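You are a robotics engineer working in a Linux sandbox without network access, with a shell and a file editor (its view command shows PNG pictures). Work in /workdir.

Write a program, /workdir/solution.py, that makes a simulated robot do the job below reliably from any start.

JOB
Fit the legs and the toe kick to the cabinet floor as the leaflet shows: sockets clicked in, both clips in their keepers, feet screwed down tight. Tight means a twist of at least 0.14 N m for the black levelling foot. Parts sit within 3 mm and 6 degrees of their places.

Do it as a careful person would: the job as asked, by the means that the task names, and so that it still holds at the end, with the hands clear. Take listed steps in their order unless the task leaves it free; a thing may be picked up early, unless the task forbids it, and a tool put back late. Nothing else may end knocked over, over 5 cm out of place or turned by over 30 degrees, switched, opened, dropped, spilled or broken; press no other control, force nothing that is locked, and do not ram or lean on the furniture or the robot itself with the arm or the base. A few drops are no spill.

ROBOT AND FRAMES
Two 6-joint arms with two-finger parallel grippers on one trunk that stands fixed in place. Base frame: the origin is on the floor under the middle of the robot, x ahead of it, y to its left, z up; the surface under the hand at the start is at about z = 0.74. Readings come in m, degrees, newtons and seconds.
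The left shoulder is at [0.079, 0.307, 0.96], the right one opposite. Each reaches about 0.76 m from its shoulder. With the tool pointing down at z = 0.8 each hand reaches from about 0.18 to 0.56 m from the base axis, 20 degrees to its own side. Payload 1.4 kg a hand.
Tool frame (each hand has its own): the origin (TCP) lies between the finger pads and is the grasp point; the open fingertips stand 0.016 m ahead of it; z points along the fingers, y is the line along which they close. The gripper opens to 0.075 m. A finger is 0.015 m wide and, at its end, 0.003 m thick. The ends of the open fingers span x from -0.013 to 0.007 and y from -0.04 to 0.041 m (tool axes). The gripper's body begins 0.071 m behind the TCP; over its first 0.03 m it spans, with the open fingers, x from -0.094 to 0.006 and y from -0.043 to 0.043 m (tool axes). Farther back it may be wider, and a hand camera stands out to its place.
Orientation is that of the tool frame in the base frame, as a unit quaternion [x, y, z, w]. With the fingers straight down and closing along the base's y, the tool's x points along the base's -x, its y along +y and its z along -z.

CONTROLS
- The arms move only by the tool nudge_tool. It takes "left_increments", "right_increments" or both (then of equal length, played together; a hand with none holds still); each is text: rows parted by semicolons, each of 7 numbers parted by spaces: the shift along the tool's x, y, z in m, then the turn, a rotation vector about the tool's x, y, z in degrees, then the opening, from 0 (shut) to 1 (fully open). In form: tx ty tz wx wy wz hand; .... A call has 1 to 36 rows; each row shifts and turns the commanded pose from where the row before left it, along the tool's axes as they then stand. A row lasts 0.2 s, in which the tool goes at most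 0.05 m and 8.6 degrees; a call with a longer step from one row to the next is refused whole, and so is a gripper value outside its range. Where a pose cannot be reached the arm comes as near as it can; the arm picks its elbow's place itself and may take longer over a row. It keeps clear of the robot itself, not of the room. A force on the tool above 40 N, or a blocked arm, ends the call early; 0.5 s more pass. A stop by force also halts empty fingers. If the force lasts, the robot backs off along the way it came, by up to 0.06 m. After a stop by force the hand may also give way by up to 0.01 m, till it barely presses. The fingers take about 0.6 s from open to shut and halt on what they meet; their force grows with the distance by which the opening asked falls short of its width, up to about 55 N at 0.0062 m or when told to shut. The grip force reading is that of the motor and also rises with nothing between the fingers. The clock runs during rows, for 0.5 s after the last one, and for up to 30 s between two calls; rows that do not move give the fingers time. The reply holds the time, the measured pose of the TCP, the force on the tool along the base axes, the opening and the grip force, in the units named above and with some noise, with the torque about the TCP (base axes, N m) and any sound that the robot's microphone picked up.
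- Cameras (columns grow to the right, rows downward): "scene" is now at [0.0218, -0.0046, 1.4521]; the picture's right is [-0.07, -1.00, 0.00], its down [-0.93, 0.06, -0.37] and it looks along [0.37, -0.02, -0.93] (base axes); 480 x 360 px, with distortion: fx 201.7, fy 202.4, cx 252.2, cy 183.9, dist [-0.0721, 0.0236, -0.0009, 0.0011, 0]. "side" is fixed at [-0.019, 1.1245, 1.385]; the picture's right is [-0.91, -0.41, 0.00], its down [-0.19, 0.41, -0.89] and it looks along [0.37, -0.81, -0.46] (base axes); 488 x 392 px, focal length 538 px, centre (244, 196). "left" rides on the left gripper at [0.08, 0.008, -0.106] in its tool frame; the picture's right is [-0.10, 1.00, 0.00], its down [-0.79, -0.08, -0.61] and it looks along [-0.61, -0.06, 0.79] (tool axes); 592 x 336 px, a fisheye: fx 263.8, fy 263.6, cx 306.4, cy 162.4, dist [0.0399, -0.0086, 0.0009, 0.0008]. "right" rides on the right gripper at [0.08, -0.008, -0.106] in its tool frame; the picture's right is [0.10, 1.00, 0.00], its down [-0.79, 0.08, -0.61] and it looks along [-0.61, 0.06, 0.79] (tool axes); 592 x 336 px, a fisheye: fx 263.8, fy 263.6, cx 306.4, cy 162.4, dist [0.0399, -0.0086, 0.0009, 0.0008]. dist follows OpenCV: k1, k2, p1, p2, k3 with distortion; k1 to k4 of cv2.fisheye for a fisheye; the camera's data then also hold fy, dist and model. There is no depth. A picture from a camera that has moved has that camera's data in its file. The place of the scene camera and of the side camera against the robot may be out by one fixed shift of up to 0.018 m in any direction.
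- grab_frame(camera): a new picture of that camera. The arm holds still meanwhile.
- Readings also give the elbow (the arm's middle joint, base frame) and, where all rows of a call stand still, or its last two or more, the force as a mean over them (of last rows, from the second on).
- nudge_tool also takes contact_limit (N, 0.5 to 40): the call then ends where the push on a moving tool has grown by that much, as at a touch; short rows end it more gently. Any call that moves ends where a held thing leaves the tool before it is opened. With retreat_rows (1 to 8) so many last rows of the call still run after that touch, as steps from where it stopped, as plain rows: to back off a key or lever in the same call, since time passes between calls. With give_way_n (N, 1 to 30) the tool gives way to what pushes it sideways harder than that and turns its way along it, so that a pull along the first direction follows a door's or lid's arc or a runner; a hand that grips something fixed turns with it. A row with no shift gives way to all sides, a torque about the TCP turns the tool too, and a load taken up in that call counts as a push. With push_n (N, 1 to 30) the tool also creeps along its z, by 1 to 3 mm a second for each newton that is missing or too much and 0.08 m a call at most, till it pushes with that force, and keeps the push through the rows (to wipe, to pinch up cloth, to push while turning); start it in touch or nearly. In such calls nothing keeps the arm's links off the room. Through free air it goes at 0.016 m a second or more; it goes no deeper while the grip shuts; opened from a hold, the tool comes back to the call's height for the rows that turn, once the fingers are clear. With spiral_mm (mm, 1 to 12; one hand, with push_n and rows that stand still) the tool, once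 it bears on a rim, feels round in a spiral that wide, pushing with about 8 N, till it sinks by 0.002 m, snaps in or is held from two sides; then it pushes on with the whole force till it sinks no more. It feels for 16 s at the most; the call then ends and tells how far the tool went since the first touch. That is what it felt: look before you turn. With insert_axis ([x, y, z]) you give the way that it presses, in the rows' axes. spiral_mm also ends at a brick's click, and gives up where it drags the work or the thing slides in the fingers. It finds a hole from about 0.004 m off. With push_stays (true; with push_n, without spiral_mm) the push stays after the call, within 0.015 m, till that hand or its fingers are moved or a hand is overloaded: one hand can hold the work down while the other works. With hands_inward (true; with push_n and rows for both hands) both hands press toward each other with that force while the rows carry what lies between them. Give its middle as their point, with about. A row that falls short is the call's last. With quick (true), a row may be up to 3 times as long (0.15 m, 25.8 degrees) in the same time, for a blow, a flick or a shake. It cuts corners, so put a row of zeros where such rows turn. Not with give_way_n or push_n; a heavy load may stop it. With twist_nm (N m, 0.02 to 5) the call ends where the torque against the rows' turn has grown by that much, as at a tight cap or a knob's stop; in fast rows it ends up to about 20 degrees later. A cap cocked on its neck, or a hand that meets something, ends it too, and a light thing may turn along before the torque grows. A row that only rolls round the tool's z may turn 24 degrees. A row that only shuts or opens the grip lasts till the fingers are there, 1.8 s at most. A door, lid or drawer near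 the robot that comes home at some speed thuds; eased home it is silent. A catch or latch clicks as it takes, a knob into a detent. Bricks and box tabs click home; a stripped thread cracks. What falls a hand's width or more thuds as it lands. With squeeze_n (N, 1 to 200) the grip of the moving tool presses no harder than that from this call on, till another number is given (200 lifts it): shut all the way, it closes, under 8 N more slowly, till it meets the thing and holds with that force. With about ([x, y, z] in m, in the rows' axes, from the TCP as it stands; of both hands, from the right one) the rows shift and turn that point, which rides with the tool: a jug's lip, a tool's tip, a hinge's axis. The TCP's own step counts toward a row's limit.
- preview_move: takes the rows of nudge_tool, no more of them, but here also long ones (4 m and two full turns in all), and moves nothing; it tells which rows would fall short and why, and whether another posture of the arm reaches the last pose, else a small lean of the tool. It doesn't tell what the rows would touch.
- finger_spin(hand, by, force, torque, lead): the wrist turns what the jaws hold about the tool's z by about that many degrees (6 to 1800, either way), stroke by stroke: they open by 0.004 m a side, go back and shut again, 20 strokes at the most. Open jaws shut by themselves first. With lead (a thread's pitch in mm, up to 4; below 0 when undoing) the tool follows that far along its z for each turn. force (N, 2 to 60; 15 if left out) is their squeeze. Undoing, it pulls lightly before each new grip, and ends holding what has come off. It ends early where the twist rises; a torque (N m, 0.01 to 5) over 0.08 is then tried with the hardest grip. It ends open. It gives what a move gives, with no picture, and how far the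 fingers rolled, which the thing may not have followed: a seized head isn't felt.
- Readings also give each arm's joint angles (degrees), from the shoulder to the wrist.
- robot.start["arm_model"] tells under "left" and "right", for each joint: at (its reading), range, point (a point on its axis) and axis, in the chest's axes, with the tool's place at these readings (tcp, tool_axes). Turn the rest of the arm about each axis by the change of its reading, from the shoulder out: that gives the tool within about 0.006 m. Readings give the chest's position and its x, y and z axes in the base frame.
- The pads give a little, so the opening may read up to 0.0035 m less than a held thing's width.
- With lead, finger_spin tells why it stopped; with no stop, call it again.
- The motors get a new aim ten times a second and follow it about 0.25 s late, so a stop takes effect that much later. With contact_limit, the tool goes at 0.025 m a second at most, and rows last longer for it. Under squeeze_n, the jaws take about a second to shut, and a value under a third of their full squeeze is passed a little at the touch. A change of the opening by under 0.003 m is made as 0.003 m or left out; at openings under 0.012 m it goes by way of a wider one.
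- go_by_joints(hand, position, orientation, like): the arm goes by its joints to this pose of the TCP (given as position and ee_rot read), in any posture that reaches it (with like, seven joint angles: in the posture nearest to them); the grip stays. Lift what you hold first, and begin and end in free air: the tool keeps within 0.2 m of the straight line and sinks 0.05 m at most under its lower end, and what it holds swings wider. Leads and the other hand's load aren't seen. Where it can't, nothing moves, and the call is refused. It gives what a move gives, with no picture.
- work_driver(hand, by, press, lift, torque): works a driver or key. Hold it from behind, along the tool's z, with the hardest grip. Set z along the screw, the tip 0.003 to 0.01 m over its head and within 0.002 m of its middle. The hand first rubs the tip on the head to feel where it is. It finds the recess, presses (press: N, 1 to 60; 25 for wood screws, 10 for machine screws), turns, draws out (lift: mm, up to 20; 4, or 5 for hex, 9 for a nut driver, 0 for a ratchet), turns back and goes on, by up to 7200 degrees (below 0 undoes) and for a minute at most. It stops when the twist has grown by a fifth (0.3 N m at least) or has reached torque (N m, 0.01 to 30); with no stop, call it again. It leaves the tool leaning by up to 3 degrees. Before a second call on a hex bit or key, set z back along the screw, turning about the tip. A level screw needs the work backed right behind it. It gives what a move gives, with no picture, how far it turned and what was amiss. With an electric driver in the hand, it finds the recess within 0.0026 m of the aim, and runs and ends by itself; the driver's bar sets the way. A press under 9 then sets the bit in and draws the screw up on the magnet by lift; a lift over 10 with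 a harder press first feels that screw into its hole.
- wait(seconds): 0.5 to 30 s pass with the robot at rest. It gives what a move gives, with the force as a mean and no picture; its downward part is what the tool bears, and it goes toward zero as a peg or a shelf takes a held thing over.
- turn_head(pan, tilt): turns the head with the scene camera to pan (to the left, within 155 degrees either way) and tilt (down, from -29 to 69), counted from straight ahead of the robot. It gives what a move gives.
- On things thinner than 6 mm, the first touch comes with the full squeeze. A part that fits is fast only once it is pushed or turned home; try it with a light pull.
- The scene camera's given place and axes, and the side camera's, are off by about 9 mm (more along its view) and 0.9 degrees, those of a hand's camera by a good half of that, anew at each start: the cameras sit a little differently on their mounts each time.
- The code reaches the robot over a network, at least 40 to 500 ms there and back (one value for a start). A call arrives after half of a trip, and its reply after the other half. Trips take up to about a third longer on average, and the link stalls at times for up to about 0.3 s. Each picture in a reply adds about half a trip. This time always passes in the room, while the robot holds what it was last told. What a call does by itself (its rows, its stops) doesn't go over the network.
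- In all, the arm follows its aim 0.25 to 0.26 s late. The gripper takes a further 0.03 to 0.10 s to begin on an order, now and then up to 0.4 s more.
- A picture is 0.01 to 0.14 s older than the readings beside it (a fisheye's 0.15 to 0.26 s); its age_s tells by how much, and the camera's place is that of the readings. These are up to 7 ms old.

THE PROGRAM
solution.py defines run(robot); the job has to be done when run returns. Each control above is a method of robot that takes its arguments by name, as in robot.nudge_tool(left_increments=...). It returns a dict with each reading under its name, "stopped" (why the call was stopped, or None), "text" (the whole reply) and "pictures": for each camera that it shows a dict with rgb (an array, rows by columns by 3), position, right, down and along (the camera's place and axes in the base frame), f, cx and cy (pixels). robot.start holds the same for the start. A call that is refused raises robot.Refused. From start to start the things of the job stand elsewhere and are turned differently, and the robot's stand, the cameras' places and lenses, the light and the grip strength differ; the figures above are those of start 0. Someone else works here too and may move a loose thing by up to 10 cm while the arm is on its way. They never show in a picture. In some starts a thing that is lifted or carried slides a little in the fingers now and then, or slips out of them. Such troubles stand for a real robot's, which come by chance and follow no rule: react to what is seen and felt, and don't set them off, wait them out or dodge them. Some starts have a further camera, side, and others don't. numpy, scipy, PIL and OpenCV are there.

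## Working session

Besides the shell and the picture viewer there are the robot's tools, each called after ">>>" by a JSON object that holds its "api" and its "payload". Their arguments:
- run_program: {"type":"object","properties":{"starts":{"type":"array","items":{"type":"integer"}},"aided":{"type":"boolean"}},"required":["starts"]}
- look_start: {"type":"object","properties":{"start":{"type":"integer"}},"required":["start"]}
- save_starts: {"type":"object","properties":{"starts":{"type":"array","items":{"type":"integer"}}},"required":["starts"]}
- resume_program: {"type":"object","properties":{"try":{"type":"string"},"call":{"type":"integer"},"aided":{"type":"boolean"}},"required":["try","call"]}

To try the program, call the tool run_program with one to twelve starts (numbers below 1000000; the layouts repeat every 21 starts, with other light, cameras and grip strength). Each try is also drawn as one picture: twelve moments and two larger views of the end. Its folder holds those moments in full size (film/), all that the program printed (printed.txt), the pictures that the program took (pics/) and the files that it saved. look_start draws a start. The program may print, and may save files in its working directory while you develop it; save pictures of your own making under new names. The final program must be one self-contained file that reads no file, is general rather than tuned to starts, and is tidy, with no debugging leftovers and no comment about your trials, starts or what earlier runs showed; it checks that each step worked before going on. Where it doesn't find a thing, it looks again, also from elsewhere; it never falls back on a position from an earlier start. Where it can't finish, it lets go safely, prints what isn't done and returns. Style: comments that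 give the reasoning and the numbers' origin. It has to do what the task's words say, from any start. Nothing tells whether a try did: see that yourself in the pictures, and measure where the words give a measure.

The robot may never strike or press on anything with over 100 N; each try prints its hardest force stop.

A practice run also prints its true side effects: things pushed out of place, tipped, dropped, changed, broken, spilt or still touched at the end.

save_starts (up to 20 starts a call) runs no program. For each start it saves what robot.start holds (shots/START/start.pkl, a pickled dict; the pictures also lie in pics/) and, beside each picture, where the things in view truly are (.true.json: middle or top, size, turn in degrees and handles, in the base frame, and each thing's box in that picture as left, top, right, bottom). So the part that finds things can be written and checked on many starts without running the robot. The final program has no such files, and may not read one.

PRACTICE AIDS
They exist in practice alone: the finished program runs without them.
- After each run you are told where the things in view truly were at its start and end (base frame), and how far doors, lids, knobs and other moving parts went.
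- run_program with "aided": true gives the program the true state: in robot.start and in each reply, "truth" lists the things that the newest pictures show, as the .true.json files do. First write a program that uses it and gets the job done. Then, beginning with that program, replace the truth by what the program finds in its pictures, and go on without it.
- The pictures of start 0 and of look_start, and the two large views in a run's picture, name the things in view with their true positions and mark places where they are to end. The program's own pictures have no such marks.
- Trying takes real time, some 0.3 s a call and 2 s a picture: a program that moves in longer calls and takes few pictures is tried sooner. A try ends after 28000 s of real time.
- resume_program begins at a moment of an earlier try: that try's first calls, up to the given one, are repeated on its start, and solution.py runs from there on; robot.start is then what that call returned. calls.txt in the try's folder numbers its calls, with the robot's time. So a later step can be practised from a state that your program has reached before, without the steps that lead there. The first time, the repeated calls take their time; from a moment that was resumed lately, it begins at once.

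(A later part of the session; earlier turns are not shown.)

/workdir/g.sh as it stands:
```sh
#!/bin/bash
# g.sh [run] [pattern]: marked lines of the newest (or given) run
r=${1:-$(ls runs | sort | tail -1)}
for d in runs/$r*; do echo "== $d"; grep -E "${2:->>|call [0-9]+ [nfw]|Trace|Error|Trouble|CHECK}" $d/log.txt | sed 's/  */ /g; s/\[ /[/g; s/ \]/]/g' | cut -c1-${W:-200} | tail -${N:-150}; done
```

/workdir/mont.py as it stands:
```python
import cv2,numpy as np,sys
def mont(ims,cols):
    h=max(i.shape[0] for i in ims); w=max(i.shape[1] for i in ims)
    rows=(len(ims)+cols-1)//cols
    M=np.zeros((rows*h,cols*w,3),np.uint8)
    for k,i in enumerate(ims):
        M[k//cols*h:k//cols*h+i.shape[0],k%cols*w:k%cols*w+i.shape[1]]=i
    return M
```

>>> {"api": "run_program", "payload": {"starts": [0,1,2,3,4,5,6,7,9,10,11,12], "aided": true}}

```text
start 0: the program ran to its end; ended at 1224 s after 479 calls; force stops 0; side effects: plinth socket0 is still touched; picture: runs/031_start0/film.png
truly, at the start (base frame, m): cabinet floor panel middle [0.513, -0.071, 0.749], turned -95.0 degrees; grey cabinet leg middle [0.465, 0.269, 0.779], turned -39.0 degrees; grey cabinet leg middle [0.299, 0.234, 0.779], turned -51.0 degrees; grey cabinet leg middle [0.421, -0.478, 0.779], turned -125.0 degrees; grey cabinet leg middle [0.5, -0.436, 0.779], turned -87.0 degrees; blue toe kick clip middle [0.622, 0.221, 0.75], turned 58.0 degrees; blue toe kick clip middle [0.68, -0.411, 0.75], turned 116.0 degrees; brown toe kick board middle [0.307, -0.008, 0.782], turned -93.0 degrees; black leg socket middle [0.352, -0.387, 0.756], turned -14.0 degrees; black levelling foot middle [0.396, 0.426, 0.755], turned -164.0 degrees; black leg socket middle [0.48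, -0.335, 0.759], turned -90.0 degrees; black levelling foot middle [0.53, 0.19, 0.755], turned 26.0 degrees; black leg socket middle [0.52, -0.519, 0.756], turned -37.0 degrees; black levelling foot middle [0.507, 0.416, 0.755], turned 15.0 degrees; black leg socket middle [0.785, -0.345, 0.756], turned 161.0 degrees; black levelling foot middle [0.698, 0.061, 0.755], turned 177.0 degrees
truly, at the end (base frame, m): cabinet floor panel middle [0.513, -0.071, 0.749], turned -95.0 degrees; grey cabinet leg middle [0.465, 0.269, 0.779], turned -39.0 degrees; grey cabinet leg middle [0.299, 0.234, 0.779], turned -51.0 degrees; grey cabinet leg middle [0.421, -0.478, 0.779], turned -125.0 degrees; grey cabinet leg middle [0.5, -0.436, 0.779], turned -87.0 degrees; blue toe kick clip middle [0.622, 0.221, 0.75], turned 58.0 degrees; blue toe kick clip middle [0.68, -0.411, 0.75], turned 116.0 degrees; brown toe kick board middle [0.307, -0.008, 0.782], turned -93.0 degrees; black leg socket middle [0.597, 0.053, 0.78], turned 83.0 degrees; black levelling foot middle [0.396, 0.426, 0.755], turned -164.0 degrees; black leg socket middle [0.48, -0.335, 0.759], turned -90.0 degrees; black levelling foot middle [0.53, 0.19, 0.755], turned 26.0 degrees; black leg socket middle [0.52, -0.519, 0.756], turned -37.0 degrees; black levelling foot middle [0.507, 0.416, 0.755], turned 15.0 degrees; black leg socket middle [0.785, -0.345, 0.756], turned 161.0 degrees; black levelling foot middle [0.698, 0.061, 0.755], turned 177.0 degrees
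Setback: the socket does not find its seat.
Setback: the socket does not find its seat.
Setback: the socket does not find its seat.
Setback: the socket does not find its seat.
Setback: the socket does not click in.
Setback: the socket does not click in.
Setback: the socket does not find its seat.
a,**k))
                                                          ~^^^^^^^^^^^^
  File "solution.py", line 2339, in _
    if Dev.troubles>=MAX_TROUBLES: raise RuntimeError('too many troubles')
                                   ^^^^^^^^^^^^^^^^^^^^^^^^^^^^^^^^^^^^^^^
RuntimeError: too many troubles

start 1: the simulator could not run this start; take another

start 2: the simulator could not run this start; take another

start 3: the program ran to its end; ended at 864 s after 313 calls; force stops 0; side effects: none; picture: runs/031_start3/film.png
truly, at the start (base frame, m): cabinet floor panel middle [0.46, 0.04, 0.749], turned -90.0 degrees; grey cabinet leg middle [0.554, 0.307, 0.779], turned 77.0 degrees; grey cabinet leg middle [0.638, 0.191, 0.779], turned -94.0 degrees; grey cabinet leg middle [0.382, -0.33, 0.779], turned -45.0 degrees; grey cabinet leg middle [0.525, -0.431, 0.779], turned 146.0 degrees; blue toe kick clip middle [0.649, 0.358, 0.75], turned -92.0 degrees; blue toe kick clip middle [0.502, -0.347, 0.75], turned 95.0 degrees; brown toe kick board middle [0.256, 0.048, 0.782], turned 82.0 degrees; black leg socket middle [0.288, -0.215, 0.756], turned 146.0 degrees; black levelling foot middle [0.269, 0.315, 0.755], turned 24.0 degrees; black leg socket middle [0.716, -0.294, 0.756], turned 66.0 degrees; black levelling foot middle [0.437, 0.541, 0.755], turned 172.0 degrees; black leg socket middle [0.51, -0.235, 0.759], turned -90.0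 degrees; black levelling foot middle [0.62, 0.5, 0.755], turned 180.0 degrees; black leg socket middle [0.59, -0.235, 0.759], turned -90.0 degrees; black levelling foot middle [0.375, 0.312, 0.755], turned -97.0 degrees
truly, at the end (base frame, m): cabinet floor panel middle [0.46, 0.04, 0.749], turned -90.0 degrees; grey cabinet leg middle [0.54, 0.17, 0.803], turned 91.0 degrees; grey cabinet leg middle [0.638, 0.191, 0.779], turned -94.0 degrees; grey cabinet leg middle [0.54, -0.09, 0.803], turned 91.0 degrees; grey cabinet leg middle [0.415, 0.17, 0.803], turned 180.0 degrees; blue toe kick clip middle [0.649, 0.358, 0.75], turned -92.0 degrees; blue toe kick clip middle [0.502, -0.347, 0.75], turned 95.0 degrees; brown toe kick board middle [0.256, 0.048, 0.782], turned 82.0 degrees; black leg socket middle [0.54, 0.17, 0.764], turned -90.0 degrees; black levelling foot middle [0.269, 0.315, 0.755], turned 24.0 degrees; black leg socket middle [0.415, -0.09, 0.764], turned 90.0 degrees; black levelling foot middle [0.437, 0.541, 0.755], turned 172.0 degrees; black leg socket middle [0.54, -0.09, 0.764], turned -90.0 degrees; black levelling foot middle [0.62, 0.5, 0.755], turned 180.0 degrees; black leg socket middle [0.415, 0.17, 0.764], turned -91.0 degrees; black levelling foot middle [0.375, 0.312, 0.755], turned -97.0 degrees
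Setback: a leg is no longer where it was.
Setback: a leg is no longer where it was.
Setback: a leg is no longer where it was.
Setback: a leg is no longer where it was.
Setback: a leg is no longer where it was.
Setback: a leg is no longer where it was.
Setback: a leg is no longer where it was.
a,**k))
                                                          ~^^^^^^^^^^^^
  File "solution.py", line 2339, in _
    if Dev.troubles>=MAX_TROUBLES: raise RuntimeError('too many troubles')
                                   ^^^^^^^^^^^^^^^^^^^^^^^^^^^^^^^^^^^^^^^
RuntimeError: too many troubles

start 4: the program ran to its end; ended at 966 s after 396 calls; force stops 0; side effects: none; picture: runs/031_start4/film.png
truly, at the start (base frame, m): cabinet floor panel middle [0.47, -0.078, 0.749], turned -92.0 degrees; grey cabinet leg middle [0.342, 0.158, 0.779], turned 172.0 degrees; grey cabinet leg middle [0.415, 0.426, 0.779], turned -68.0 degrees; grey cabinet leg middle [0.285, -0.37, 0.779], turned -99.0 degrees; grey cabinet leg middle [0.736, -0.221, 0.779], turned -172.0 degrees; blue toe kick clip middle [0.622, 0.169, 0.75], turned -58.0 degrees; blue toe kick clip middle [0.506, -0.489, 0.75], turned -89.0 degrees; brown toe kick board middle [0.264, 0.043, 0.782], turned 81.0 degrees; black leg socket middle [0.384, -0.51, 0.756], turned -84.0 degrees; black levelling foot middle [0.388, 0.363, 0.755], turned -83.0 degrees; black leg socket middle [0.51, -0.564, 0.756], turned 163.0 degrees; black levelling foot middle [0.471, 0.208, 0.755], turned -146.0 degrees; black leg socket middle [0.274, -0.21, 0.756], turned 54.0 degrees; black levelling foot middle [0.58, 0.429, 0.755], turned 70.0 degrees; black leg socket middle [0.6, -0.388, 0.756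], turned -165.0 degrees; black levelling foot middle [0.379, 0.216, 0.755], turned 177.0 degrees
truly, at the end (base frame, m): cabinet floor panel middle [0.469, -0.078, 0.749], turned -92.0 degrees; grey cabinet leg middle [0.342, 0.158, 0.779], turned 172.0 degrees; grey cabinet leg middle [0.553, 0.05, 0.803], turned -92.0 degrees; grey cabinet leg middle [0.545, -0.21, 0.803], turned -2.0 degrees; grey cabinet leg middle [0.736, -0.221, 0.779], turned -172.0 degrees; blue toe kick clip middle [0.622, 0.169, 0.75], turned -58.0 degrees; blue toe kick clip middle [0.506, -0.489, 0.75], turned -89.0 degrees; brown toe kick board middle [0.264, 0.043, 0.782], turned 81.0 degrees; black leg socket middle [0.545, -0.21, 0.764], turned -92.0 degrees; black levelling foot middle [0.388, 0.363, 0.755], turned -83.0 degrees; black leg socket middle [0.428, 0.054, 0.764], turned 88.0 degrees; black levelling foot middle [0.471, 0.208, 0.755], turned -146.0 degrees; black leg socket middle [0.553, 0.05, 0.764], turned 88.0 degrees; black levelling foot middle [0.58, 0.429, 0.755], turned 70.0 degrees; black leg socket middle [0.42, -0.206, 0.764], turned -92.0 degrees; black levelling foot middle [0.379, 0.216, 0.755], turned 177.0 degrees
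Setback: the fingers closed to 0.059 m on the socket.
Setback: the socket is not in the fingers as it should be.
Setback: a leg is no longer where it was.
Setback: the leg does not find its seat.
Setback: no good view of a leg.
Setback: no good view of a leg.
Setback: a leg is no longer where it was.
a,**k))
                                                          ~^^^^^^^^^^^^
  File "solution.py", line 2339, in _
    if Dev.troubles>=MAX_TROUBLES: raise RuntimeError('too many troubles')
                                   ^^^^^^^^^^^^^^^^^^^^^^^^^^^^^^^^^^^^^^^
RuntimeError: too many troubles

start 5: the program ran to its end; ended at 385 s after 150 calls; force stops 0; side effects: none; picture: runs/031_start5/film.png
truly, at the start (base frame, m): cabinet floor panel middle [0.514, 0.037, 0.749], turned -91.0 degrees; grey cabinet leg middle [0.317, 0.207, 0.779], turned 151.0 degrees; grey cabinet leg middle [0.517, 0.341, 0.779], turned -138.0 degrees; grey cabinet leg middle [0.666, -0.434, 0.779], turned -156.0 degrees; grey cabinet leg middle [0.348, -0.379, 0.779], turned -131.0 degrees; blue toe kick clip middle [0.628, 0.34, 0.75], turned 174.0 degrees; blue toe kick clip middle [0.439, -0.329, 0.75], turned -101.0 degrees; brown toe kick board middle [0.308, -0.136, 0.782], turned 96.0 degrees; black leg socket middle [0.689, -0.145, 0.756], turned 125.0 degrees; black levelling foot middle [0.338, 0.321, 0.755], turned 39.0 degrees; black leg socket middle [0.712, -0.312, 0.756], turned -3.0 degrees; black levelling foot middle [0.619, 0.535, 0.755], turned 108.0 degrees; black leg socket middle [0.56, -0.235, 0.759], turned -90.0 degrees; black levelling foot middle [0.565, 0.462, 0.757], turned -22.0 degrees; black leg socket middle [0.793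, -0.238, 0.756], turned 17.0 degrees; black levelling foot middle [0.42, 0.323, 0.755], turned -64.0 degrees
truly, at the end (base frame, m): cabinet floor panel middle [0.512, 0.036, 0.749], turned -91.0 degrees; grey cabinet leg middle [0.317, 0.207, 0.779], turned 151.0 degrees; grey cabinet leg middle [0.517, 0.341, 0.779], turned -138.0 degrees; grey cabinet leg middle [0.666, -0.434, 0.779], turned -156.0 degrees; grey cabinet leg middle [0.348, -0.379, 0.779], turned -131.0 degrees; blue toe kick clip middle [0.628, 0.34, 0.75], turned 174.0 degrees; blue toe kick clip middle [0.439, -0.329, 0.75], turned -101.0 degrees; brown toe kick board middle [0.308, -0.136, 0.782], turned 96.0 degrees; black leg socket middle [0.59, -0.095, 0.764], turned 90.0 degrees; black levelling foot middle [0.338, 0.321, 0.755], turned 39.0 degrees; black leg socket middle [0.74, -0.373, 0.756], turned -4.0 degrees; black levelling foot middle [0.619, 0.535, 0.755], turned 108.0 degrees; black leg socket middle [0.594, 0.165, 0.764], turned -91.0 degrees; black levelling foot middle [0.565, 0.462, 0.757], turned -22.0 degrees; black leg socket middle [0.793, -0.238, 0.756], turned 17.0 degrees; black levelling foot middle [0.42, 0.323, 0.755], turned -64.0 degrees
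Setback: the fingers closed to 0.069 m on the socket.
Setback: no socket can be taken.
Setback: no socket can be taken.
Setback: no socket can be taken.
Setback: no socket can be taken.
Setback: no socket can be taken.
Setback: no socket can be taken.
a,**k))
                                                          ~^^^^^^^^^^^^
  File "solution.py", line 2339, in _
    if Dev.troubles>=MAX_TROUBLES: raise RuntimeError('too many troubles')
                                   ^^^^^^^^^^^^^^^^^^^^^^^^^^^^^^^^^^^^^^^
RuntimeError: too many troubles

start 6: the program ran to its end; ended at 1184 s after 545 calls; force stops 0; side effects: none; picture: runs/031_start6/film.png
truly, at the start (base frame, m): cabinet floor panel middle [0.449, 0.066, 0.749], turned -84.0 degrees; grey cabinet leg middle [0.308, 0.504, 0.779], turned -161.0 degrees; grey cabinet leg middle [0.635, 0.217, 0.779], turned 165.0 degrees; grey cabinet leg middle [0.548, -0.34, 0.779], turned -89.0 degrees; grey cabinet leg middle [0.495, -0.338, 0.779], turned 83.0 degrees; blue toe kick clip middle [0.384, 0.53, 0.75], turned -20.0 degrees; blue toe kick clip middle [0.679, -0.271, 0.75], turned -64.0 degrees; brown toe kick board middle [0.251, 0.051, 0.782], turned -86.0 degrees; black leg socket middle [0.299, -0.219, 0.756], turned 86.0 degrees; black levelling foot middle [0.58, 0.532, 0.755], turned 174.0 degrees; black leg socket middle [0.43, -0.235, 0.759], turned -90.0 degrees; black levelling foot middle [0.344, 0.343, 0.755], turned -129.0 degrees; black leg socket middle [0.436, -0.458, 0.756], turned -7.0 degrees; black levelling foot middle [0.713, 0.291, 0.755], turned -1.0 degrees; black leg socket middle [0.658, -0.409, 0.756], turned -94.0 degrees; black levelling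 foot middle [0.648, 0.409, 0.755], turned -46.0 degrees
truly, at the end (base frame, m): cabinet floor panel middle [0.449, 0.066, 0.749], turned -84.0 degrees; grey cabinet leg middle [0.516, 0.204, 0.803], turned -173.0 degrees; grey cabinet leg middle [0.391, 0.191, 0.803], turned -174.0 degrees; grey cabinet leg middle [0.417, -0.068, 0.803], turned -84.0 degrees; grey cabinet leg middle [0.542, -0.055, 0.803], turned 96.0 degrees; blue toe kick clip middle [0.407, -0.07, 0.79], turned -82.0 degrees; blue toe kick clip middle [0.482, 0.071, 0.768], turned 0.0 degrees; brown toe kick board middle [0.356, 0.055, 0.8], turned -84.0 degrees; black leg socket middle [0.515, 0.204, 0.764], turned 95.0 degrees; black levelling foot middle [0.58, 0.532, 0.755], turned 174.0 degrees; black leg socket middle [0.542, -0.055, 0.764], turned -85.0 degrees; black levelling foot middle [0.344, 0.343, 0.755], turned -129.0 degrees; black leg socket middle [0.417, -0.068, 0.764], turned 96.0 degrees; black levelling foot middle [0.713, 0.291, 0.755], turned -1.0 degrees; black leg socket middle [0.391, 0.191, 0.764], turned -84.0 degrees; black levelling foot middle [0.648, 0.409, 0.755], turned -46.0 degrees
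Setback: as the clip sits in the fingers, it cannot be fitted.
Setback: no good view of a clip.
Setback: no good view of a clip.
Setback: no good view of a clip.
Setback: no good view of a clip.
Setback: no good view of a clip.
Setback: no good view of a clip.
a,**k))
                                                          ~^^^^^^^^^^^^
  File "solution.py", line 2339, in _
    if Dev.troubles>=MAX_TROUBLES: raise RuntimeError('too many troubles')
                                   ^^^^^^^^^^^^^^^^^^^^^^^^^^^^^^^^^^^^^^^
RuntimeError: too many troubles

start 7: the program ran to its end; ended at 1298 s after 616 calls; force stops 0; side effects: none; picture: runs/031_start7/film.png
truly, at the start (base frame, m): cabinet floor panel middle [0.466, -0.081, 0.749], turned -89.0 degrees; grey cabinet leg middle [0.522, 0.386, 0.779], turned -20.0 degrees; grey cabinet leg middle [0.439, 0.226, 0.779], turned -111.0 degrees; grey cabinet leg middle [0.312, -0.528, 0.779], turned -60.0 degrees; grey cabinet leg middle [0.511, -0.45, 0.779], turned -61.0 degrees; blue toe kick clip middle [0.549, 0.169, 0.75], turned -73.0 degrees; blue toe kick clip middle [0.682, -0.356, 0.75], turned 88.0 degrees; brown toe kick board middle [0.283, 0.071, 0.782], turned -94.0 degrees; black leg socket middle [0.35, -0.335, 0.759], turned -90.0 degrees; black levelling foot middle [0.529, 0.271, 0.757], turned -135.0 degrees; black leg socket middle [0.262, -0.369, 0.756], turned 44.0 degrees; black levelling foot middle [0.336, 0.409, 0.755], turned 138.0 degrees; black leg socket middle [0.413, -0.592, 0.756], turned -106.0 degrees; black levelling foot middle [0.662, 0.231, 0.755], turned 120.0 degrees; black leg socket middle [0.59, -0.335, 0.759], turned -90.0 degrees; black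 levelling foot middle [0.612, 0.43, 0.755], turned 105.0 degrees
truly, at the end (base frame, m): cabinet floor panel middle [0.466, -0.081, 0.749], turned -89.0 degrees; grey cabinet leg middle [0.545, 0.05, 0.803], turned -90.0 degrees; grey cabinet leg middle [0.419, 0.048, 0.803], turned -180.0 degrees; grey cabinet leg middle [0.547, -0.211, 0.803], turned 1.0 degrees; grey cabinet leg middle [0.422, -0.211, 0.803], turned -1.0 degrees; blue toe kick clip middle [0.549, 0.169, 0.75], turned -73.0 degrees; blue toe kick clip middle [0.682, -0.356, 0.75], turned 88.0 degrees; brown toe kick board middle [0.374, -0.091, 0.8], turned -89.0 degrees; black leg socket middle [0.544, 0.05, 0.764], turned -89.0 degrees; black levelling foot middle [0.529, 0.271, 0.757], turned -135.0 degrees; black leg socket middle [0.422, -0.211, 0.764], turned 91.0 degrees; black levelling foot middle [0.336, 0.409, 0.755], turned 138.0 degrees; black leg socket middle [0.547, -0.21, 0.764], turned -89.0 degrees; black levelling foot middle [0.662, 0.231, 0.755], turned 120.0 degrees; black leg socket middle [0.419, 0.049, 0.764], turned -89.0 degrees; black levelling foot middle [0.612, 0.43, 0.755], turned 105.0 degrees
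Setback: the socket does not find its seat.

start 9: the program ran to its end; ended at 1021 s after 472 calls; force stops 0; side effects: none; picture: runs/031_start9/film.png
truly, at the start (base frame, m): cabinet floor panel middle [0.489, -0.064, 0.749], turned -93.0 degrees; grey cabinet leg middle [0.296, 0.422, 0.779], turned 70.0 degrees; grey cabinet leg middle [0.627, 0.233, 0.779], turned 75.0 degrees; grey cabinet leg middle [0.722, -0.457, 0.779], turned -126.0 degrees; grey cabinet leg middle [0.629, -0.391, 0.779], turned 84.0 degrees; blue toe kick clip middle [0.44, 0.215, 0.75], turned -2.0 degrees; blue toe kick clip middle [0.464, -0.461, 0.75], turned -7.0 degrees; brown toe kick board middle [0.288, -0.013, 0.782], turned -95.0 degrees; black leg socket middle [0.342, -0.317, 0.756], turned -136.0 degrees; black levelling foot middle [0.468, 0.313, 0.76], turned 44.0 degrees; black leg socket middle [0.48, -0.335, 0.759], turned -90.0 degrees; black levelling foot middle [0.318, 0.241, 0.755], turned 116.0 degrees; black leg socket middle [0.314, -0.474, 0.756], turned -92.0 degrees; black levelling foot middle [0.513, 0.448, 0.755], turned 165.0 degrees; black leg socket middle [0.493, -0.578, 0.756], turned -17.0 degrees; black levelling foot middle [0.726, 0.293, 0.755], turned 103.0 degrees
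truly, at the end (base frame, m): cabinet floor panel middle [0.489, -0.064, 0.749], turned -93.0 degrees; grey cabinet leg middle [0.451, 0.068, 0.803], turned -3.0 degrees; grey cabinet leg middle [0.576, 0.062, 0.803], turned 86.0 degrees; grey cabinet leg middle [0.438, -0.192, 0.803], turned 178.0 degrees; grey cabinet leg middle [0.563, -0.198, 0.803], turned 87.0 degrees; blue toe kick clip middle [0.44, 0.215, 0.75], turned -2.0 degrees; blue toe kick clip middle [0.464, -0.461, 0.75], turned -7.0 degrees; brown toe kick board middle [0.407, -0.059, 0.801], turned -93.0 degrees; black leg socket middle [0.576, 0.062, 0.764], turned -93.0 degrees; black levelling foot middle [0.468, 0.313, 0.76], turned 44.0 degrees; black leg socket middle [0.563, -0.198, 0.764], turned -93.0 degrees; black levelling foot middle [0.318, 0.241, 0.755], turned 116.0 degrees; black leg socket middle [0.451, 0.068, 0.764], turned -93.0 degrees; black levelling foot middle [0.513, 0.448, 0.755], turned 165.0 degrees; black leg socket middle [0.438, -0.192, 0.764], turned -93.0 degrees; black levelling foot middle [0.726, 0.293, 0.755], turned 103.0 degrees
Setback: no good view of a leg.
Setback: no hand reaches the seat of the toe kick.
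Setback: no hand reaches the seat of the toe kick.
Setback: no hand reaches the seat of the toe kick.

start 10: the program ran to its end; ended at 2604 s after 1252 calls; force stops 0; side effects: none; picture: runs/031_start10/film.png
truly, at the start (base frame, m): cabinet floor panel middle [0.508, 0.037, 0.749], turned -94.0 degrees; grey cabinet leg middle [0.275, 0.303, 0.779], turned -87.0 degrees; grey cabinet leg middle [0.543, 0.533, 0.779], turned 93.0 degrees; grey cabinet leg middle [0.353, -0.387, 0.779], turned 34.0 degrees; grey cabinet leg middle [0.333, -0.296, 0.779], turned 0.0 degrees; blue toe kick clip middle [0.627, 0.299, 0.75], turned 28.0 degrees; blue toe kick clip middle [0.523, -0.354, 0.75], turned -127.0 degrees; brown toe kick board middle [0.332, 0.145, 0.782], turned -92.0 degrees; black leg socket middle [0.288, -0.197, 0.756], turned -89.0 degrees; black levelling foot middle [0.436, 0.51, 0.755], turned 25.0 degrees; black leg socket middle [0.48, -0.235, 0.759], turned -90.0 degrees; black levelling foot middle [0.713, 0.307, 0.755], turned -102.0 degrees; black leg socket middle [0.692, -0.328, 0.756], turned -88.0 degrees; black levelling foot middle [0.418, 0.292, 0.755], turned 43.0 degrees; black leg socket middle [0.605, -0.491, 0.756], turned 31.0 degrees; black levelling foot middle [0.56, 0.371, 0.757], turned 108.0 degrees
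truly, at the end (base frame, m): cabinet floor panel middle [0.507, 0.037, 0.749], turned -94.0 degrees; grey cabinet leg middle [0.596, 0.161, 0.803], turned -94.0 degrees; grey cabinet leg middle [0.453, -0.09, 0.803], turned -3.0 degrees; grey cabinet leg middle [0.578, -0.098, 0.803], turned 86.0 degrees; grey cabinet leg middle [0.471, 0.17, 0.803], turned -3.0 degrees; blue toe kick clip middle [0.46, 0.17, 0.79], turned -94.0 degrees; blue toe kick clip middle [0.442, -0.089, 0.79], turned -94.0 degrees; brown toe kick board middle [0.413, 0.044, 0.8], turned -94.0 degrees; black leg socket middle [0.578, -0.098, 0.764], turned 86.0 degrees; black levelling foot middle [0.471, 0.17, 0.843], turned 21.0 degrees; black leg socket middle [0.596, 0.161, 0.764], turned 86.0 degrees; black levelling foot middle [0.453, -0.09, 0.843], turned -150.0 degrees; black leg socket middle [0.453, -0.089, 0.764], turned -94.0 degrees; black levelling foot middle [0.596, 0.161, 0.843], turned 69.0 degrees; black leg socket middle [0.471, 0.17, 0.764], turned 86.0 degrees; black levelling foot middle [0.578, -0.098, 0.843], turned 129.0 degrees
Setback: as the clip sits in the fingers, it cannot be fitted.
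Setback: as the clip sits in the fingers, it cannot be fitted.
Setback: as the clip sits in the fingers, it cannot be fitted.

start 11: the program did not end by itself; ended at 224 s after 92 calls; force stops 0; side effects: plinth socket2 is still touched; picture: runs/031_start11/film.png
truly, at the start (base frame, m): cabinet floor panel middle [0.418, 0.02, 0.749], turned -91.0 degrees; grey cabinet leg middle [0.684, 0.317, 0.779], turned 95.0 degrees; grey cabinet leg middle [0.266, 0.292, 0.779], turned -11.0 degrees; grey cabinet leg middle [0.459, -0.325, 0.779], turned 124.0 degrees; grey cabinet leg middle [0.59, -0.11, 0.779], turned -173.0 degrees; blue toe kick clip middle [0.495, 0.297, 0.75], turned -88.0 degrees; blue toe kick clip middle [0.618, -0.453, 0.75], turned -19.0 degrees; brown toe kick board middle [0.237, 0.033, 0.782], turned 95.0 degrees; black leg socket middle [0.3, -0.235, 0.759], turned -90.0 degrees; black levelling foot middle [0.313, 0.536, 0.755], turned -102.0 degrees; black leg socket middle [0.217, -0.215, 0.756], turned -108.0 degrees; black levelling foot middle [0.408, 0.515, 0.755], turned 155.0 degrees; black leg socket middle [0.629, -0.307, 0.756], turned -134.0 degrees; black levelling foot middle [0.593, 0.25, 0.755], turned -179.0 degrees; black leg socket middle [0.37, -0.487, 0.756], turned -57.0 degrees; black levelling foot middle [0.621, 0.445, 0.755], turned 97.0 degrees
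truly, at the end (base frame, m): cabinet floor panel middle [0.418, 0.02, 0.749], turned -91.0 degrees; grey cabinet leg middle [0.684, 0.317, 0.779], turned 95.0 degrees; grey cabinet leg middle [0.266, 0.292, 0.779], turned -11.0 degrees; grey cabinet leg middle [0.459, -0.325, 0.779], turned 124.0 degrees; grey cabinet leg middle [0.59, -0.11, 0.779], turned -173.0 degrees; blue toe kick clip middle [0.495, 0.297, 0.75], turned -88.0 degrees; blue toe kick clip middle [0.618, -0.453, 0.75], turned -19.0 degrees; brown toe kick board middle [0.237, 0.033, 0.782], turned 95.0 degrees; black leg socket middle [0.5, 0.149, 0.764], turned -91.0 degrees; black levelling foot middle [0.313, 0.536, 0.755], turned -102.0 degrees; black leg socket middle [0.217, -0.215, 0.756], turned -108.0 degrees; black levelling foot middle [0.408, 0.515, 0.755], turned 155.0 degrees; black leg socket middle [0.375, 0.143, 0.801], turned -90.0 degrees; black levelling foot middle [0.593, 0.25, 0.755], turned -179.0 degrees; black leg socket middle [0.496, -0.111, 0.764], turned -91.0 degrees; black levelling foot middle [0.621, 0.445, 0.755], turned 97.0 degrees

start 12: the program did not end by itself; ended at 114 s after 38 calls; force stops 0; side effects: none; picture: runs/031_start12/film.png
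truly, at the start (base frame, m): cabinet floor panel middle [0.452, -0.064, 0.749], turned 89.0 degrees; grey cabinet leg middle [0.659, 0.19, 0.779], turned 58.0 degrees; grey cabinet leg middle [0.64, 0.266, 0.779], turned 106.0 degrees; grey cabinet leg middle [0.381, -0.443, 0.779], turned -179.0 degrees; grey cabinet leg middle [0.496, -0.445, 0.779], turned 159.0 degrees; blue toe kick clip middle [0.366, 0.201, 0.75], turned -98.0 degrees; blue toe kick clip middle [0.294, -0.498, 0.75], turned -109.0 degrees; brown toe kick board middle [0.256, -0.012, 0.782], turned -96.0 degrees; black leg socket middle [0.243, -0.257, 0.756], turned -161.0 degrees; black levelling foot middle [0.506, 0.213, 0.755], turned 32.0 degrees; black leg socket middle [0.416, -0.541, 0.756], turned -30.0 degrees; black levelling foot middle [0.237, 0.225, 0.755], turned 71.0 degrees; black leg socket middle [0.571, -0.546, 0.756], turned 0.0 degrees; black levelling foot middle [0.309, 0.438, 0.755], turned 121.0 degrees; black leg socket middle [0.635, -0.364, 0.756], turned 127.0 degrees; black levelling foot middle [0.508, 0.42, 0.755], turned 126.0 degrees
truly, at the end (base frame, m): cabinet floor panel middle [0.452, -0.064, 0.749], turned 89.0 degrees; grey cabinet leg middle [0.659, 0.19, 0.779], turned 58.0 degrees; grey cabinet leg middle [0.64, 0.266, 0.779], turned 106.0 degrees; grey cabinet leg middle [0.381, -0.443, 0.779], turned -179.0 degrees; grey cabinet leg middle [0.496, -0.445, 0.779], turned 159.0 degrees; blue toe kick clip middle [0.366, 0.201, 0.75], turned -98.0 degrees; blue toe kick clip middle [0.294, -0.498, 0.75], turned -109.0 degrees; brown toe kick board middle [0.256, -0.012, 0.782], turned -96.0 degrees; black leg socket middle [0.243, -0.257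, 0.756], turned -161.0 degrees; black levelling foot middle [0.506, 0.213, 0.755], turned 32.0 degrees; black leg socket middle [0.416, -0.541, 0.756], turned -30.0 degrees; black levelling foot middle [0.237, 0.225, 0.755], turned 71.0 degrees; black leg socket middle [0.571, -0.546, 0.756], turned 0.0 degrees; black levelling foot middle [0.309, 0.438, 0.755], turned 121.0 degrees; black leg socket middle [0.635, -0.364, 0.756], turned 127.0 degrees; black levelling foot middle [0.508, 0.42, 0.755], turned 126.0 degrees
```

```bash
cd /workdir; free -m; cat /sys/fs/cgroup/memory.max /sys/fs/cgroup/memory.peak /sys/fs/cgroup/memory.events 2>/dev/null; df -h . | tail -1; du -sh runs; ls runs | grep 031; for s in 1 2 11 12; do tail -3 runs/031_start$s/log.txt | cut -c1-200; tail -3 runs/031_start$s/printed.txt; done; grep -h 'STEP' runs/031_start10/log.txt
```

```text
               total        used        free      shared  buff/cache   available
Mem:            3984         362        3322          13         524        3621
Swap:              0           0           0
/dev/vda        252G  3.1G   79G   4% /
1.3G	runs
031_start0
031_start1
031_start10
031_start11
031_start12
031_start2
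031_start3
031_start4
031_start5
031_start6
031_start7
031_start9
 577 picture 30 right call 142
 577   see True q0.68 s0.68 n100 c0.81 [0.8 0.4 0.4] [0.4 0.1 0.3] leg [ 1  2 -1] y-1 t0/0 d0.24
 579   add socket [2 2 0] y-0 t0/0 d0.17
Setback: the fingers closed to 0.069 m on the socket.
Setback: the socket does not find its seat.
 525 CHECKPOINT  88
 527 picture 23 scene call 90
 527   learn panel_in q0.89 s0.89 n315 [-0.1 -0.2 -0.3] [-0.1  0.1 -0.1] off  panel err [ 0.2 -0.3 -0.3] 0.0
Setback: the right arm was stopped on its way: out of reach.
Setback: the right arm was stopped on its way: out of reach.
 343   settle False 1 [1.1 0.3 0.1] [ 0.1 -0.1 -0.2]
 344   settle True 1 [-1.3  0.5 -0.3] [ 0.   0.2 -0.2]
 347 >> grasped socket w41.2 call 90
 147 plan socket [ 417 -541  756] right c5.6 g13 w0.0 lean29 room15 roll103 -> lean30 room15 roll-39 [499  67 758] final 0.3s
 152 picture 16 right call 38
 162   learn panel_in q0.52 s0.51 n85 [-0.6 -4.2  4.9] [-0.5 -0.3 -0.4] off [ 0.5  0.9  0.4 -0.2 -1.9 -1.3] panel err [-0.3  1.2 -0.4] 0.2
 108 == STEP socket [596. 162.] call 30 t85 cpu21
 490 == STEP socket [578. -98.] call 93 t220 cpu55
 622 == STEP socket [471. 171.] call 141 t329 cpu60
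1049 == STEP socket [453. -89.] call 171 t425 cpu103
1123 == STEP leg [596. 162.] call 208 t510 cpu110
1159 == STEP leg [578. -97.] call 231 t555 cpu113
1205 == STEP leg [471. 171.] call 263 t610 cpu115
1267 == STEP leg [453. -89.] call 306 t688 cpu118
1339 == STEP toe kick [407.  45.] call 347 t773 cpu123
1374 == STEP toe kick [407.  45.] call 373 t816 cpu126
1418 == STEP clip [471. 171.] call 407 t869 cpu128
1497 == STEP clip [470. 171.] call 460 t985 cpu137
1530 == STEP clip [452. -89.] call 485 t1030 cpu139
1565 == STEP clip [452. -89.] call 512 t1083 cpu141
1593 == STEP clip [452. -89.] call 539 t1127 cpu143
1623 == STEP foot [595. 162.] call 561 t1169 cpu145
2045 == STEP foot [577. -98.] call 805 t1620 cpu151
2497 == STEP foot [470. 171.] call 1066 t2112 cpu160
2679 == STEP foot [452. -89.] call 1157 t2350 cpu165
```

```bash
cd /workdir && W=150 N=70 ./g.sh 031_start0 '>> (watch|work|grasp)|call [0-9]+ [nfw]|Trace|Error|!!|== [Sr]|plan ' | head -75
```

```text
== runs/031_start0
1062 >> watch 32 q0.58 [4.2 0.7 10.3] [-0.3 -0.5 -1.4] TRUE [7.5 -5.7 11.5] y-3 t1
1074 !! TROUBLE the socket does not find its seat call 157 pic 32 work step fit_socket enter
1093 plan socket [156 -510 984] right c5.1 g0 w0.0 lean53 room14 roll-78 -> lean53 room14 roll-78 [300 -460 751] STAGE 0.3s
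1104 >> watch 35 q0.64 [270.9 -133.5 19.4] [-0.7 1. -84.9] TRUE [269.3 -139.1 20.5] y-87 t1
1113 == STEP socket [602. 53.] call 176 t515 cpu102
1113 plan socket [300 -465 754] right c11.5 g16 w0.0 lean54 room13 roll-74 -> lean52 room10 roll-32 [602 53 758] final 0.6s
1117 plan socket [299 -465 756] right c11.3 g16 w0.0 lean53 room14 roll-77 -> lean52 room10 roll-32 [602 53 758] final 0.3s
1123 >> grasped socket w41.1 call 185
1130 >> watch 37 q0.52 [1.2 -1.8 36.3] [0. -0.8 0.2] TRUE [4.6 -6. 38.5] y-0 t2
1134 >> watch 38 q0.50 [-0.2 -1.3 20.2] [-0.4 -0.1 0.9] TRUE [3.5 -5.1 20.5] y-0 t1
1148 >> watch 39 q0.53 [0.9 3.9 13.2] [1.1 0.1 -0.1] TRUE [4.3 -3. 14.5] y-2 t2
1161 >> watch 40 q0.51 [-2.3 -1.2 16.1] [-0.4 0.8 -0.1] TRUE [1.7 -8.2 17.5] y-1 t1
1177 >> watch 41 q0.55 [-0.6 3.1 11.] [-0.4 -0.3 0.3] TRUE [4.6 -7. 13.5] y-1 t1
1193 >> watch 42 q0.56 [-2.6 -3.9 13.5] [-0.6 0.6 0.3] TRUE [0.9 -10.3 14.5] y-1 t0
1208 >> watch 43 q0.53 [0.7 0.9 14.2] [0.6 -0. 0.6] TRUE [3.5 -5. 15.5] y-1 t1
1221 !! TROUBLE the socket does not find its seat call 231 pic 43 work step fit_socket enter
1241 plan socket [158 -510 986] right c5.0 g0 w0.0 lean52 room14 roll-77 -> lean52 room14 roll-77 [300 -460 751] STAGE 0.2s
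1254 >> watch 46 q0.61 [269.6 -132.5 18.9] [-1.9 0.8 -87.3] TRUE [269.1 -137.1 19.5] y-87 t1
1266 == STEP socket [602. 53.] call 250 t690 cpu115
1267 plan socket [300 -463 755] right c11.4 g16 w0.0 lean54 room13 roll-75 -> lean52 room10 roll-32 [602 53 758] final 1.0s
1271 plan socket [300 -464 756] right c11.3 g16 w0.0 lean53 room14 roll-73 -> lean52 room10 roll-32 [602 53 758] final 0.6s
1277 >> grasped socket w41.1 call 259
1285 >> watch 48 q0.59 [0.6 2.4 37.6] [-0.9 -0.3 0.6] TRUE [4.4 -4. 40.5] y-0 t0
1291 >> watch 49 q0.51 [-1. 0.7 19.2] [0.2 0.3 0.4] TRUE [2.4 -4.1 20.5] y-1 t1
1305 >> watch 50 q0.59 [0.8 1.1 10.2] [-0.1 0.1 -0.4] TRUE [3.5 -5. 11.5] y-1 t1
1319 >> watch 51 q0.54 [-5.1 0.5 17.7] [0.1 0.9 1.4] TRUE [-2.5 -5.5 18.5] y-0 t1
1335 >> watch 52 q0.59 [0.5 0.8 9.8] [-0.3 0.4 -0.1] TRUE [3.6 -6. 11.5] y-1 t0
1350 >> watch 53 q0.59 [-1.2 -1.1 10.9] [0.3 -0.2 -0.] TRUE [1.7 -7.2 12.5] y-1 t1
1365 >> watch 54 q0.58 [-2. -0.7 15.7] [-0.1 0.8 0.8] TRUE [0.6 -6.3 16.5] y-1 t0
1378 !! TROUBLE the socket does not find its seat call 307 pic 54 work step fit_socket enter
1397 plan socket [157 -510 986] right c5.1 g0 w0.0 lean53 room14 roll-78 -> lean53 room14 roll-78 [300 -460 751] STAGE 0.4s
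1408 >> watch 57 q0.61 [270.1 -133. 19.] [-1.1 0.5 -84.8] TRUE [268.2 -138.2 19.5] y-86 t1
1417 == STEP socket [602. 53.] call 326 t868 cpu127
1417 plan socket [300 -463 754] right c11.4 g16 w0.0 lean54 room13 roll-74 -> lean52 room10 roll-32 [602 53 758] final 0.4s
1422 plan socket [298 -464 756] right c11.3 g16 w0.0 lean53 room14 roll-77 -> lean52 room10 roll-32 [602 53 758] final 1.0s
1427 >> grasped socket w41.1 call 334
1434 >> watch 59 q0.54 [-0.3 -1. 34.7] [-0.7 -0.3 0.7] TRUE [3.6 -7. 36.5] y-0 t1
1439 >> watch 60 q0.55 [-0.6 -0.8 19.3] [-0.2 0.1 0.9] TRUE [2.6 -6.1 21.5] y-0 t1
1450 >> watch 61 q0.59 [1.7 1.3 10.1] [0.6 0.1 -0.9] TRUE [5.5 -4.9 11.5] y-2 t1
1465 >> watch 62 q0.56 [-4.2 -0.1 15.9] [0.1 0.7 0.3] TRUE [-1.4 -6.4 17.5] y-1 t1
1476 >> watch 63 q0.55 [0.9 2.5 15.1] [0. -0.4 -0.1] TRUE [4.4 -4. 16.5] y-1 t1
1491 !! TROUBLE the socket does not click in call 364 pic 63 work step fit_socket
1509 plan socket [156 -508 988] right c5.1 g0 w0.0 lean53 room14 roll-76 -> lean53 room14 roll-76 [300 -460 751] STAGE 0.2s
1519 >> watch 66 q0.58 [270.4 -132.8 20.7] [-0.2 -0.1 -85.6] TRUE [267.2 -138.3 20.5] y-86 t2
1527 == STEP socket [602. 53.] call 384 t1010 cpu137
1527 plan socket [299 -464 754] right c11.4 g16 w0.0 lean54 room13 roll-74 -> lean52 room10 roll-32 [602 53 758] final 0.3s
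1530 plan socket [300 -465 756] right c11.3 g16 w0.0 lean53 room14 roll-74 -> lean52 room10 roll-32 [602 53 758] final 0.3s
1534 >> grasped socket w41.1 call 393
1540 >> watch 68 q0.57 [-2.5 0. 40.2] [-0.3 0.8 0.9] TRUE [1.7 -7.2 42.5] y-0 t1
1546 >> watch 69 q0.52 [-0.1 2.5 19.8] [0.4 -0.2 0.2] TRUE [4.5 -5. 22.5] y-1 t1
1561 !! TROUBLE the socket does not click in call 410 pic 69 work step fit_socket
1578 plan socket [155 -508 987] right c5.1 g0 w0.0 lean53 room14 roll-77 -> lean53 room14 roll-77 [300 -460 751] STAGE 0.2s
1590 >> watch 72 q0.61 [269.2 -135.1 20.8] [-0.8 -1. -86.4] TRUE [266.4 -140.4 20.5] y-86 t2
1601 == STEP socket [602. 53.] call 430 t1113 cpu143
1602 plan socket [301 -464 755] right c11.4 g16 w0.0 lean54 room13 roll-73 -> lean52 room10 roll-32 [602 53 758] final 0.3s
1605 plan socket [301 -463 756] right c11.3 g16 w0.0 lean53 room14 roll-73 -> lean52 room10 roll-32 [602 53 758] final 0.4s
1611 >> grasped socket w41.1 call 439
1618 >> watch 74 q0.56 [-2.8 -0.6 39.2] [-0.5 0.6 1.1] TRUE [0.7 -7.3 41.5] y-1 t0
1623 >> watch 75 q0.56 [0. 0.7 18.] [0.1 -0.1 0.4] TRUE [3.5 -5. 19.5] y-1 t1
1636 >> watch 76 q0.60 [0.7 1.1 10.2] [0.6 0.1 -1.] TRUE [4.6 -6. 11.5] y-2 t1
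1647 >> watch 77 q0.58 [-1.6 -1.8 16.1] [-0.3 0.1 0.4] TRUE [1.7 -8.2 17.5] y-1 t0
1662 >> watch 78 q0.56 [1.1 2.1 15.] [0.2 -0.4 -0.3] TRUE [5.6 -5.9 16.5] y-2 t1
1675 >> watch 79 q0.57 [-4.7 -2.4 15.9] [-0.2 0.9 0.7] TRUE [-1.3 -8.4 17.5] y-1 t0
1687 >> watch 80 q0.58 [3.3 0.9 12.8] [-0.3 -0.7 -0.2] TRUE [7.6 -5.7 14.5] y-2 t1
1699 !! TROUBLE the socket does not find its seat call 479 pic 80 work step fit_socket enter
1699 Traceback (most recent call last):
 checkpoint(S); log('== STEP',kind.name,np.round((S.panel@seat)[:2,3]*1000),'call',Dev.calls,'t%.0f'%Dev.t,'cpu%.0f'%_time.process_time()); old(S,kind
Traceback (most recent call last):
RuntimeError: too many troubles
```

```bash
cd /workdir && S=1.6 C=2 python3 rv.py 031_start0 38 59; grep -E 'learn|survey' runs/031_start0/log.txt | sed 's/  */ /g' | cut -c1-190 | head -40
```

```text
 6 learn base_in q0.61 s0.60 n260 [-9.2 -7.2 15.8] [-0. -0.4 -0.3] off 
 12 learn panel_in q0.83 s0.83 n398 [-0.1 0.1 0.7] [0.4 0.2 1.4] off panel err [-1.6 1.3 -0. ] 0.3
 17 learn tool_in q0.81 s0.78 n186 [-2.2 -3.8 10.2] [ 0.5 0.7 -0.1] off [-0. -0. -0. -0. -0. -0.] panel err [-1.6 1.3 -0. ] 0.3
 18 learn panel_in q0.86 s0.86 n462 [-5.7 -3.2 -4. ] [-1.1 1.6 -2.3] off [ 0.1 -0. 0. -1.7 0.1 2.4] panel err [-1.5 1.2 0. ] 0.3
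 21 learn tool_in q0.79 s0.77 n148 [ 0.3 -0.5 -0. ] [0.1 0.2 0.3] off [ 0.1 -0. 0. -1.6 0. 2.3] panel err [-1.5 1.2 0. ] 0.3
 21 learn panel_in q0.90 s0.89 n374 [-0.9 -3. -0.5] [-0.3 0.5 -0.2] off [ 0.2 -0. 0.2 -2.3 -0.1 2.4] panel err [-1.5 1.1 0. ] 0.3
 24 learn tool_in q0.72 s0.67 n136 [0.6 1.2 0.3] [0. 0.1 0.1] off [ 0.1 -0. 0.2 -2.1 -0.1 2.3] panel err [-1.5 1.1 0. ] 0.3
 25 learn panel_in q0.83 s0.80 n339 [2.1 1.1 2. ] [ 0.3 -1. -0.1] off [-0.2 -0.4 0.2 -1.8 0.4 2.9] panel err [-1.5 1.2 0. ] 0.4
 31 learn tool_in q0.67 s0.66 n191 [ 6.2 -2.4 -5.4] [ 0.2 0.6 -0. ] off [0. 0. 0. 0. 0. 0.] panel err [-1.5 1.2 0. ] 0.4
 32 learn panel_in q0.86 s0.85 n414 [15.6 -9.8 -6.9] [-3.9 -1.5 -1.4] off [ 0.3 -0.1 -0.1 -3.8 -0.1 1.1] panel err [-1.4 1. 0. ] 0.4
 36 learn tool_in q0.51 s0.50 n121 [ 0.6 -0.1 0.4] [-0.1 0.1 -0.1] off [ 0.3 -0.1 -0.1 -3.7 -0.1 1.1] panel err [-1.4 1. 0. ] 0.4
 36 learn panel_in q0.91 s0.88 n422 [-1.7 -3.9 1.9] [-0.9 0.8 0.2] off [ 0.4 -0.3 -0.1 -4.3 -0.8 0.7] panel err [-1.4 0.9 0. ] 0.3
 40 learn tool_in q0.49 s0.43 n111 [-0.9 0.9 0.1] [-0.1 0.2 0.1] off [ 0.4 -0.3 -0.1 -4.1 -0.6 0.6] panel err [-1.4 0.9 0. ] 0.3
 40 learn panel_in q0.79 s0.77 n351 [0.7 1.7 1.7] [ 0.4 -0.5 0.4] off [ 0.3 -0.4 -0.1 -4.2 -0.1 0.4] panel err [-1.4 0.9 0. ] 0.4
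 73 learn panel_in q0.87 s0.87 n121 [ 1.4 1.1 -2.5] [-0. -0.5 0. ] off [ 0.3 -0.3 -0. -4.1 -0.1 0.6] panel err [-1.4 0.9 0.1] 0.4
 87 learn panel_in q0.84 s0.82 n372 [-1.4 -1.4 -1.3] [-0.5 -0.3 0.1] off [ 0. 0.1 -0.2 -4.5 0. 0.7] panel err [-1.4 1. -0. ] 0.4
 94 learn panel_in q0.80 s0.79 n394 [ 1.5 1.5 -1.5] [ 0.1 -0.3 -0.2] off [ 0.1 0.3 -0.2 -4.5 0.2 0.9] panel err [-1.4 1. -0. ] 0.4
 113 learn panel_in q0.91 s0.90 n182 [-1.8 1. 2. ] [ 0.1 0.4 -0.4] off [ 0.2 0.5 -0.1 -4.5 0.2 1. ] panel err [-1.4 1. -0.1] 0.4
 126 learn panel_in q0.86 s0.85 n344 [-3.2 -3. -5.3] [-0.4 0.6 -0.1] off [ 0. -0.2 -0. -2. -0.4 2.9] panel err [-1.4 1. -0.1] 0.4
 252 learn panel_in q0.82 s0.80 n343 [-0.2 1.5 -2.5] [-0. 0.4 -0. ] off [ 0.3 0.2 0. -2. -0.4 2.7] panel err [-1.4 1. -0.1] 0.3
 256 == survey panel err [-1.4 1. -0.1] 0.3 15 [] toe kick [1 0 1] y0 t0/0 d0.42; leg [-1 2 1] y3 t0/0 d0.36; socket [1 2 1] y-1 t1/0 d0.36; socket [ 3 3 -2] y0 t0/0 d0.33; clip [-1 3 0] y1 
 281 learn panel_in q0.84 s0.83 n226 [-2.3 -0.1 0.4] [-0. 0.3 0.1] off [-0. 0.5 -0. -4.5 0.1 0.9] panel err [-1.4 1. -0.1] 0.3
 287 learn panel_in q0.80 s0.77 n205 [-1.8 -0.6 -0.6] [-0.1 0.1 0.3] off [-0.1 0.5 0. -4.6 -0.1 0.9] panel err [-1.4 1. -0.1] 0.3
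 460 learn panel_in q0.85 s0.84 n156 [-0.2 0.1 1. ] [ 0.1 -0. -0. ] off [-0.1 0.6 0. -4.6 0. 0.8] panel err [-1.4 1. -0.1] 0.3
 476 learn panel_in q0.69 s0.69 n173 [ 0.3 -0.2 0.4] [ 0. -0.1 -0.1] off [-0. 0.6 0. -4.6 0.1 0.8] panel err [-1.4 1. -0.1] 0.3
 495 learn panel_in q0.80 s0.79 n157 [-0.6 0.2 0.7] [ 0.1 0.1 -0. ] off [-0. 0.6 0. -4.6 0.1 0.8] panel err [-1.4 1. -0.1] 0.3
 511 learn panel_in q0.85 s0.84 n156 [-0.1 0.1 0.2] [-0.1 0. -0. ] off [-0. 0.7 0. -4.6 0.1 0.8] panel err [-1.4 1. -0.1] 0.3
 525 learn panel_in q0.81 s0.81 n159 [0.3 0.2 0.1] [ 0. -0.1 -0.1] off [-0. 0.6 0. -4.6 0.2 0.8] panel err [-1.4 1. -0.1] 0.3
 940 learn panel_in q0.83 s0.83 n398 [-0. -0.1 0.1] [0. 0.1 0. ] off panel err [-1.5 1. -0.1] 0.3
 987 learn panel_in q0.83 s0.82 n224 [-1.9 -0.2 -0. ] [-0.1 0.1 0.2] off [-0.1 0.6 0. -4.6 0.1 0.8] panel err [-1.5 1. -0.1] 0.3
 993 learn panel_in q0.80 s0.78 n206 [-1.3 -0.6 -0.7] [-0.1 0. 0.2] off [-0.1 0.5 0.1 -4.7 -0. 0.8] panel err [-1.5 1. -0.1] 0.3
1006 learn panel_in q0.85 s0.84 n157 [0.4 0.1 1.3] [ 0.2 -0.1 -0.2] off [-0.1 0.6 0.1 -4.7 0.2 0.7] panel err [-1.5 1. -0.1] 0.3
1020 learn panel_in q0.81 s0.80 n208 [ 0.4 0.5 -0.2] [ 0.1 0.1 -0.3] off [ 0. 0.6 0.1 -4.6 0.3 0.8] panel err [-1.5 1. -0.1] 0.3
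1033 learn panel_in q0.84 s0.84 n157 [-0.3 -0.2 0.4] [-0. -0. -0.] off [ 0. 0.6 0.1 -4.6 0.3 0.8] panel err [-1.5 1. -0.1] 0.3
1047 learn panel_in q0.80 s0.80 n206 [-0.2 0.3 0.1] [ 0.1 0.1 -0.1] off [ 0. 0.6 0.1 -4.6 0.3 0.8] panel err [-1.5 1. -0.1] 0.3
1060 learn panel_in q0.84 s0.84 n168 [-0.7 0. 0.1] [-0. 0. 0.1] off [-0. 0.6 0.1 -4.6 0.3 0.8] panel err [-1.5 1. -0.1] 0.3
1083 learn panel_in q0.83 s0.83 n398 [ 0. -0. 0.] [0. 0. 0.] off panel err [-1.5 1.1 -0.1] 0.3
1129 learn panel_in q0.83 s0.83 n222 [-0.9 0.2 -0.1] [0. 0.1 0.1] off [-0. 0.6 0.1 -4.6 0.3 0.8] panel err [-1.5 1.1 -0.1] 0.3
1133 learn panel_in q0.80 s0.78 n210 [-0. -0.8 -1.8] [-0.3 -0.1 0.1] off [-0. 0.5 0. -4.7 0.1 0.8] panel err [-1.5 1.1 -0.1] 0.3
1147 learn panel_in q0.82 s0.78 n153 [-0.8 0.9 2.1] [ 0.3 0.2 -0. ] off [-0. 0.7 0.1 -4.6 0.2 0.8] panel err [-1.5 1.1 -0.1] 0.3
```

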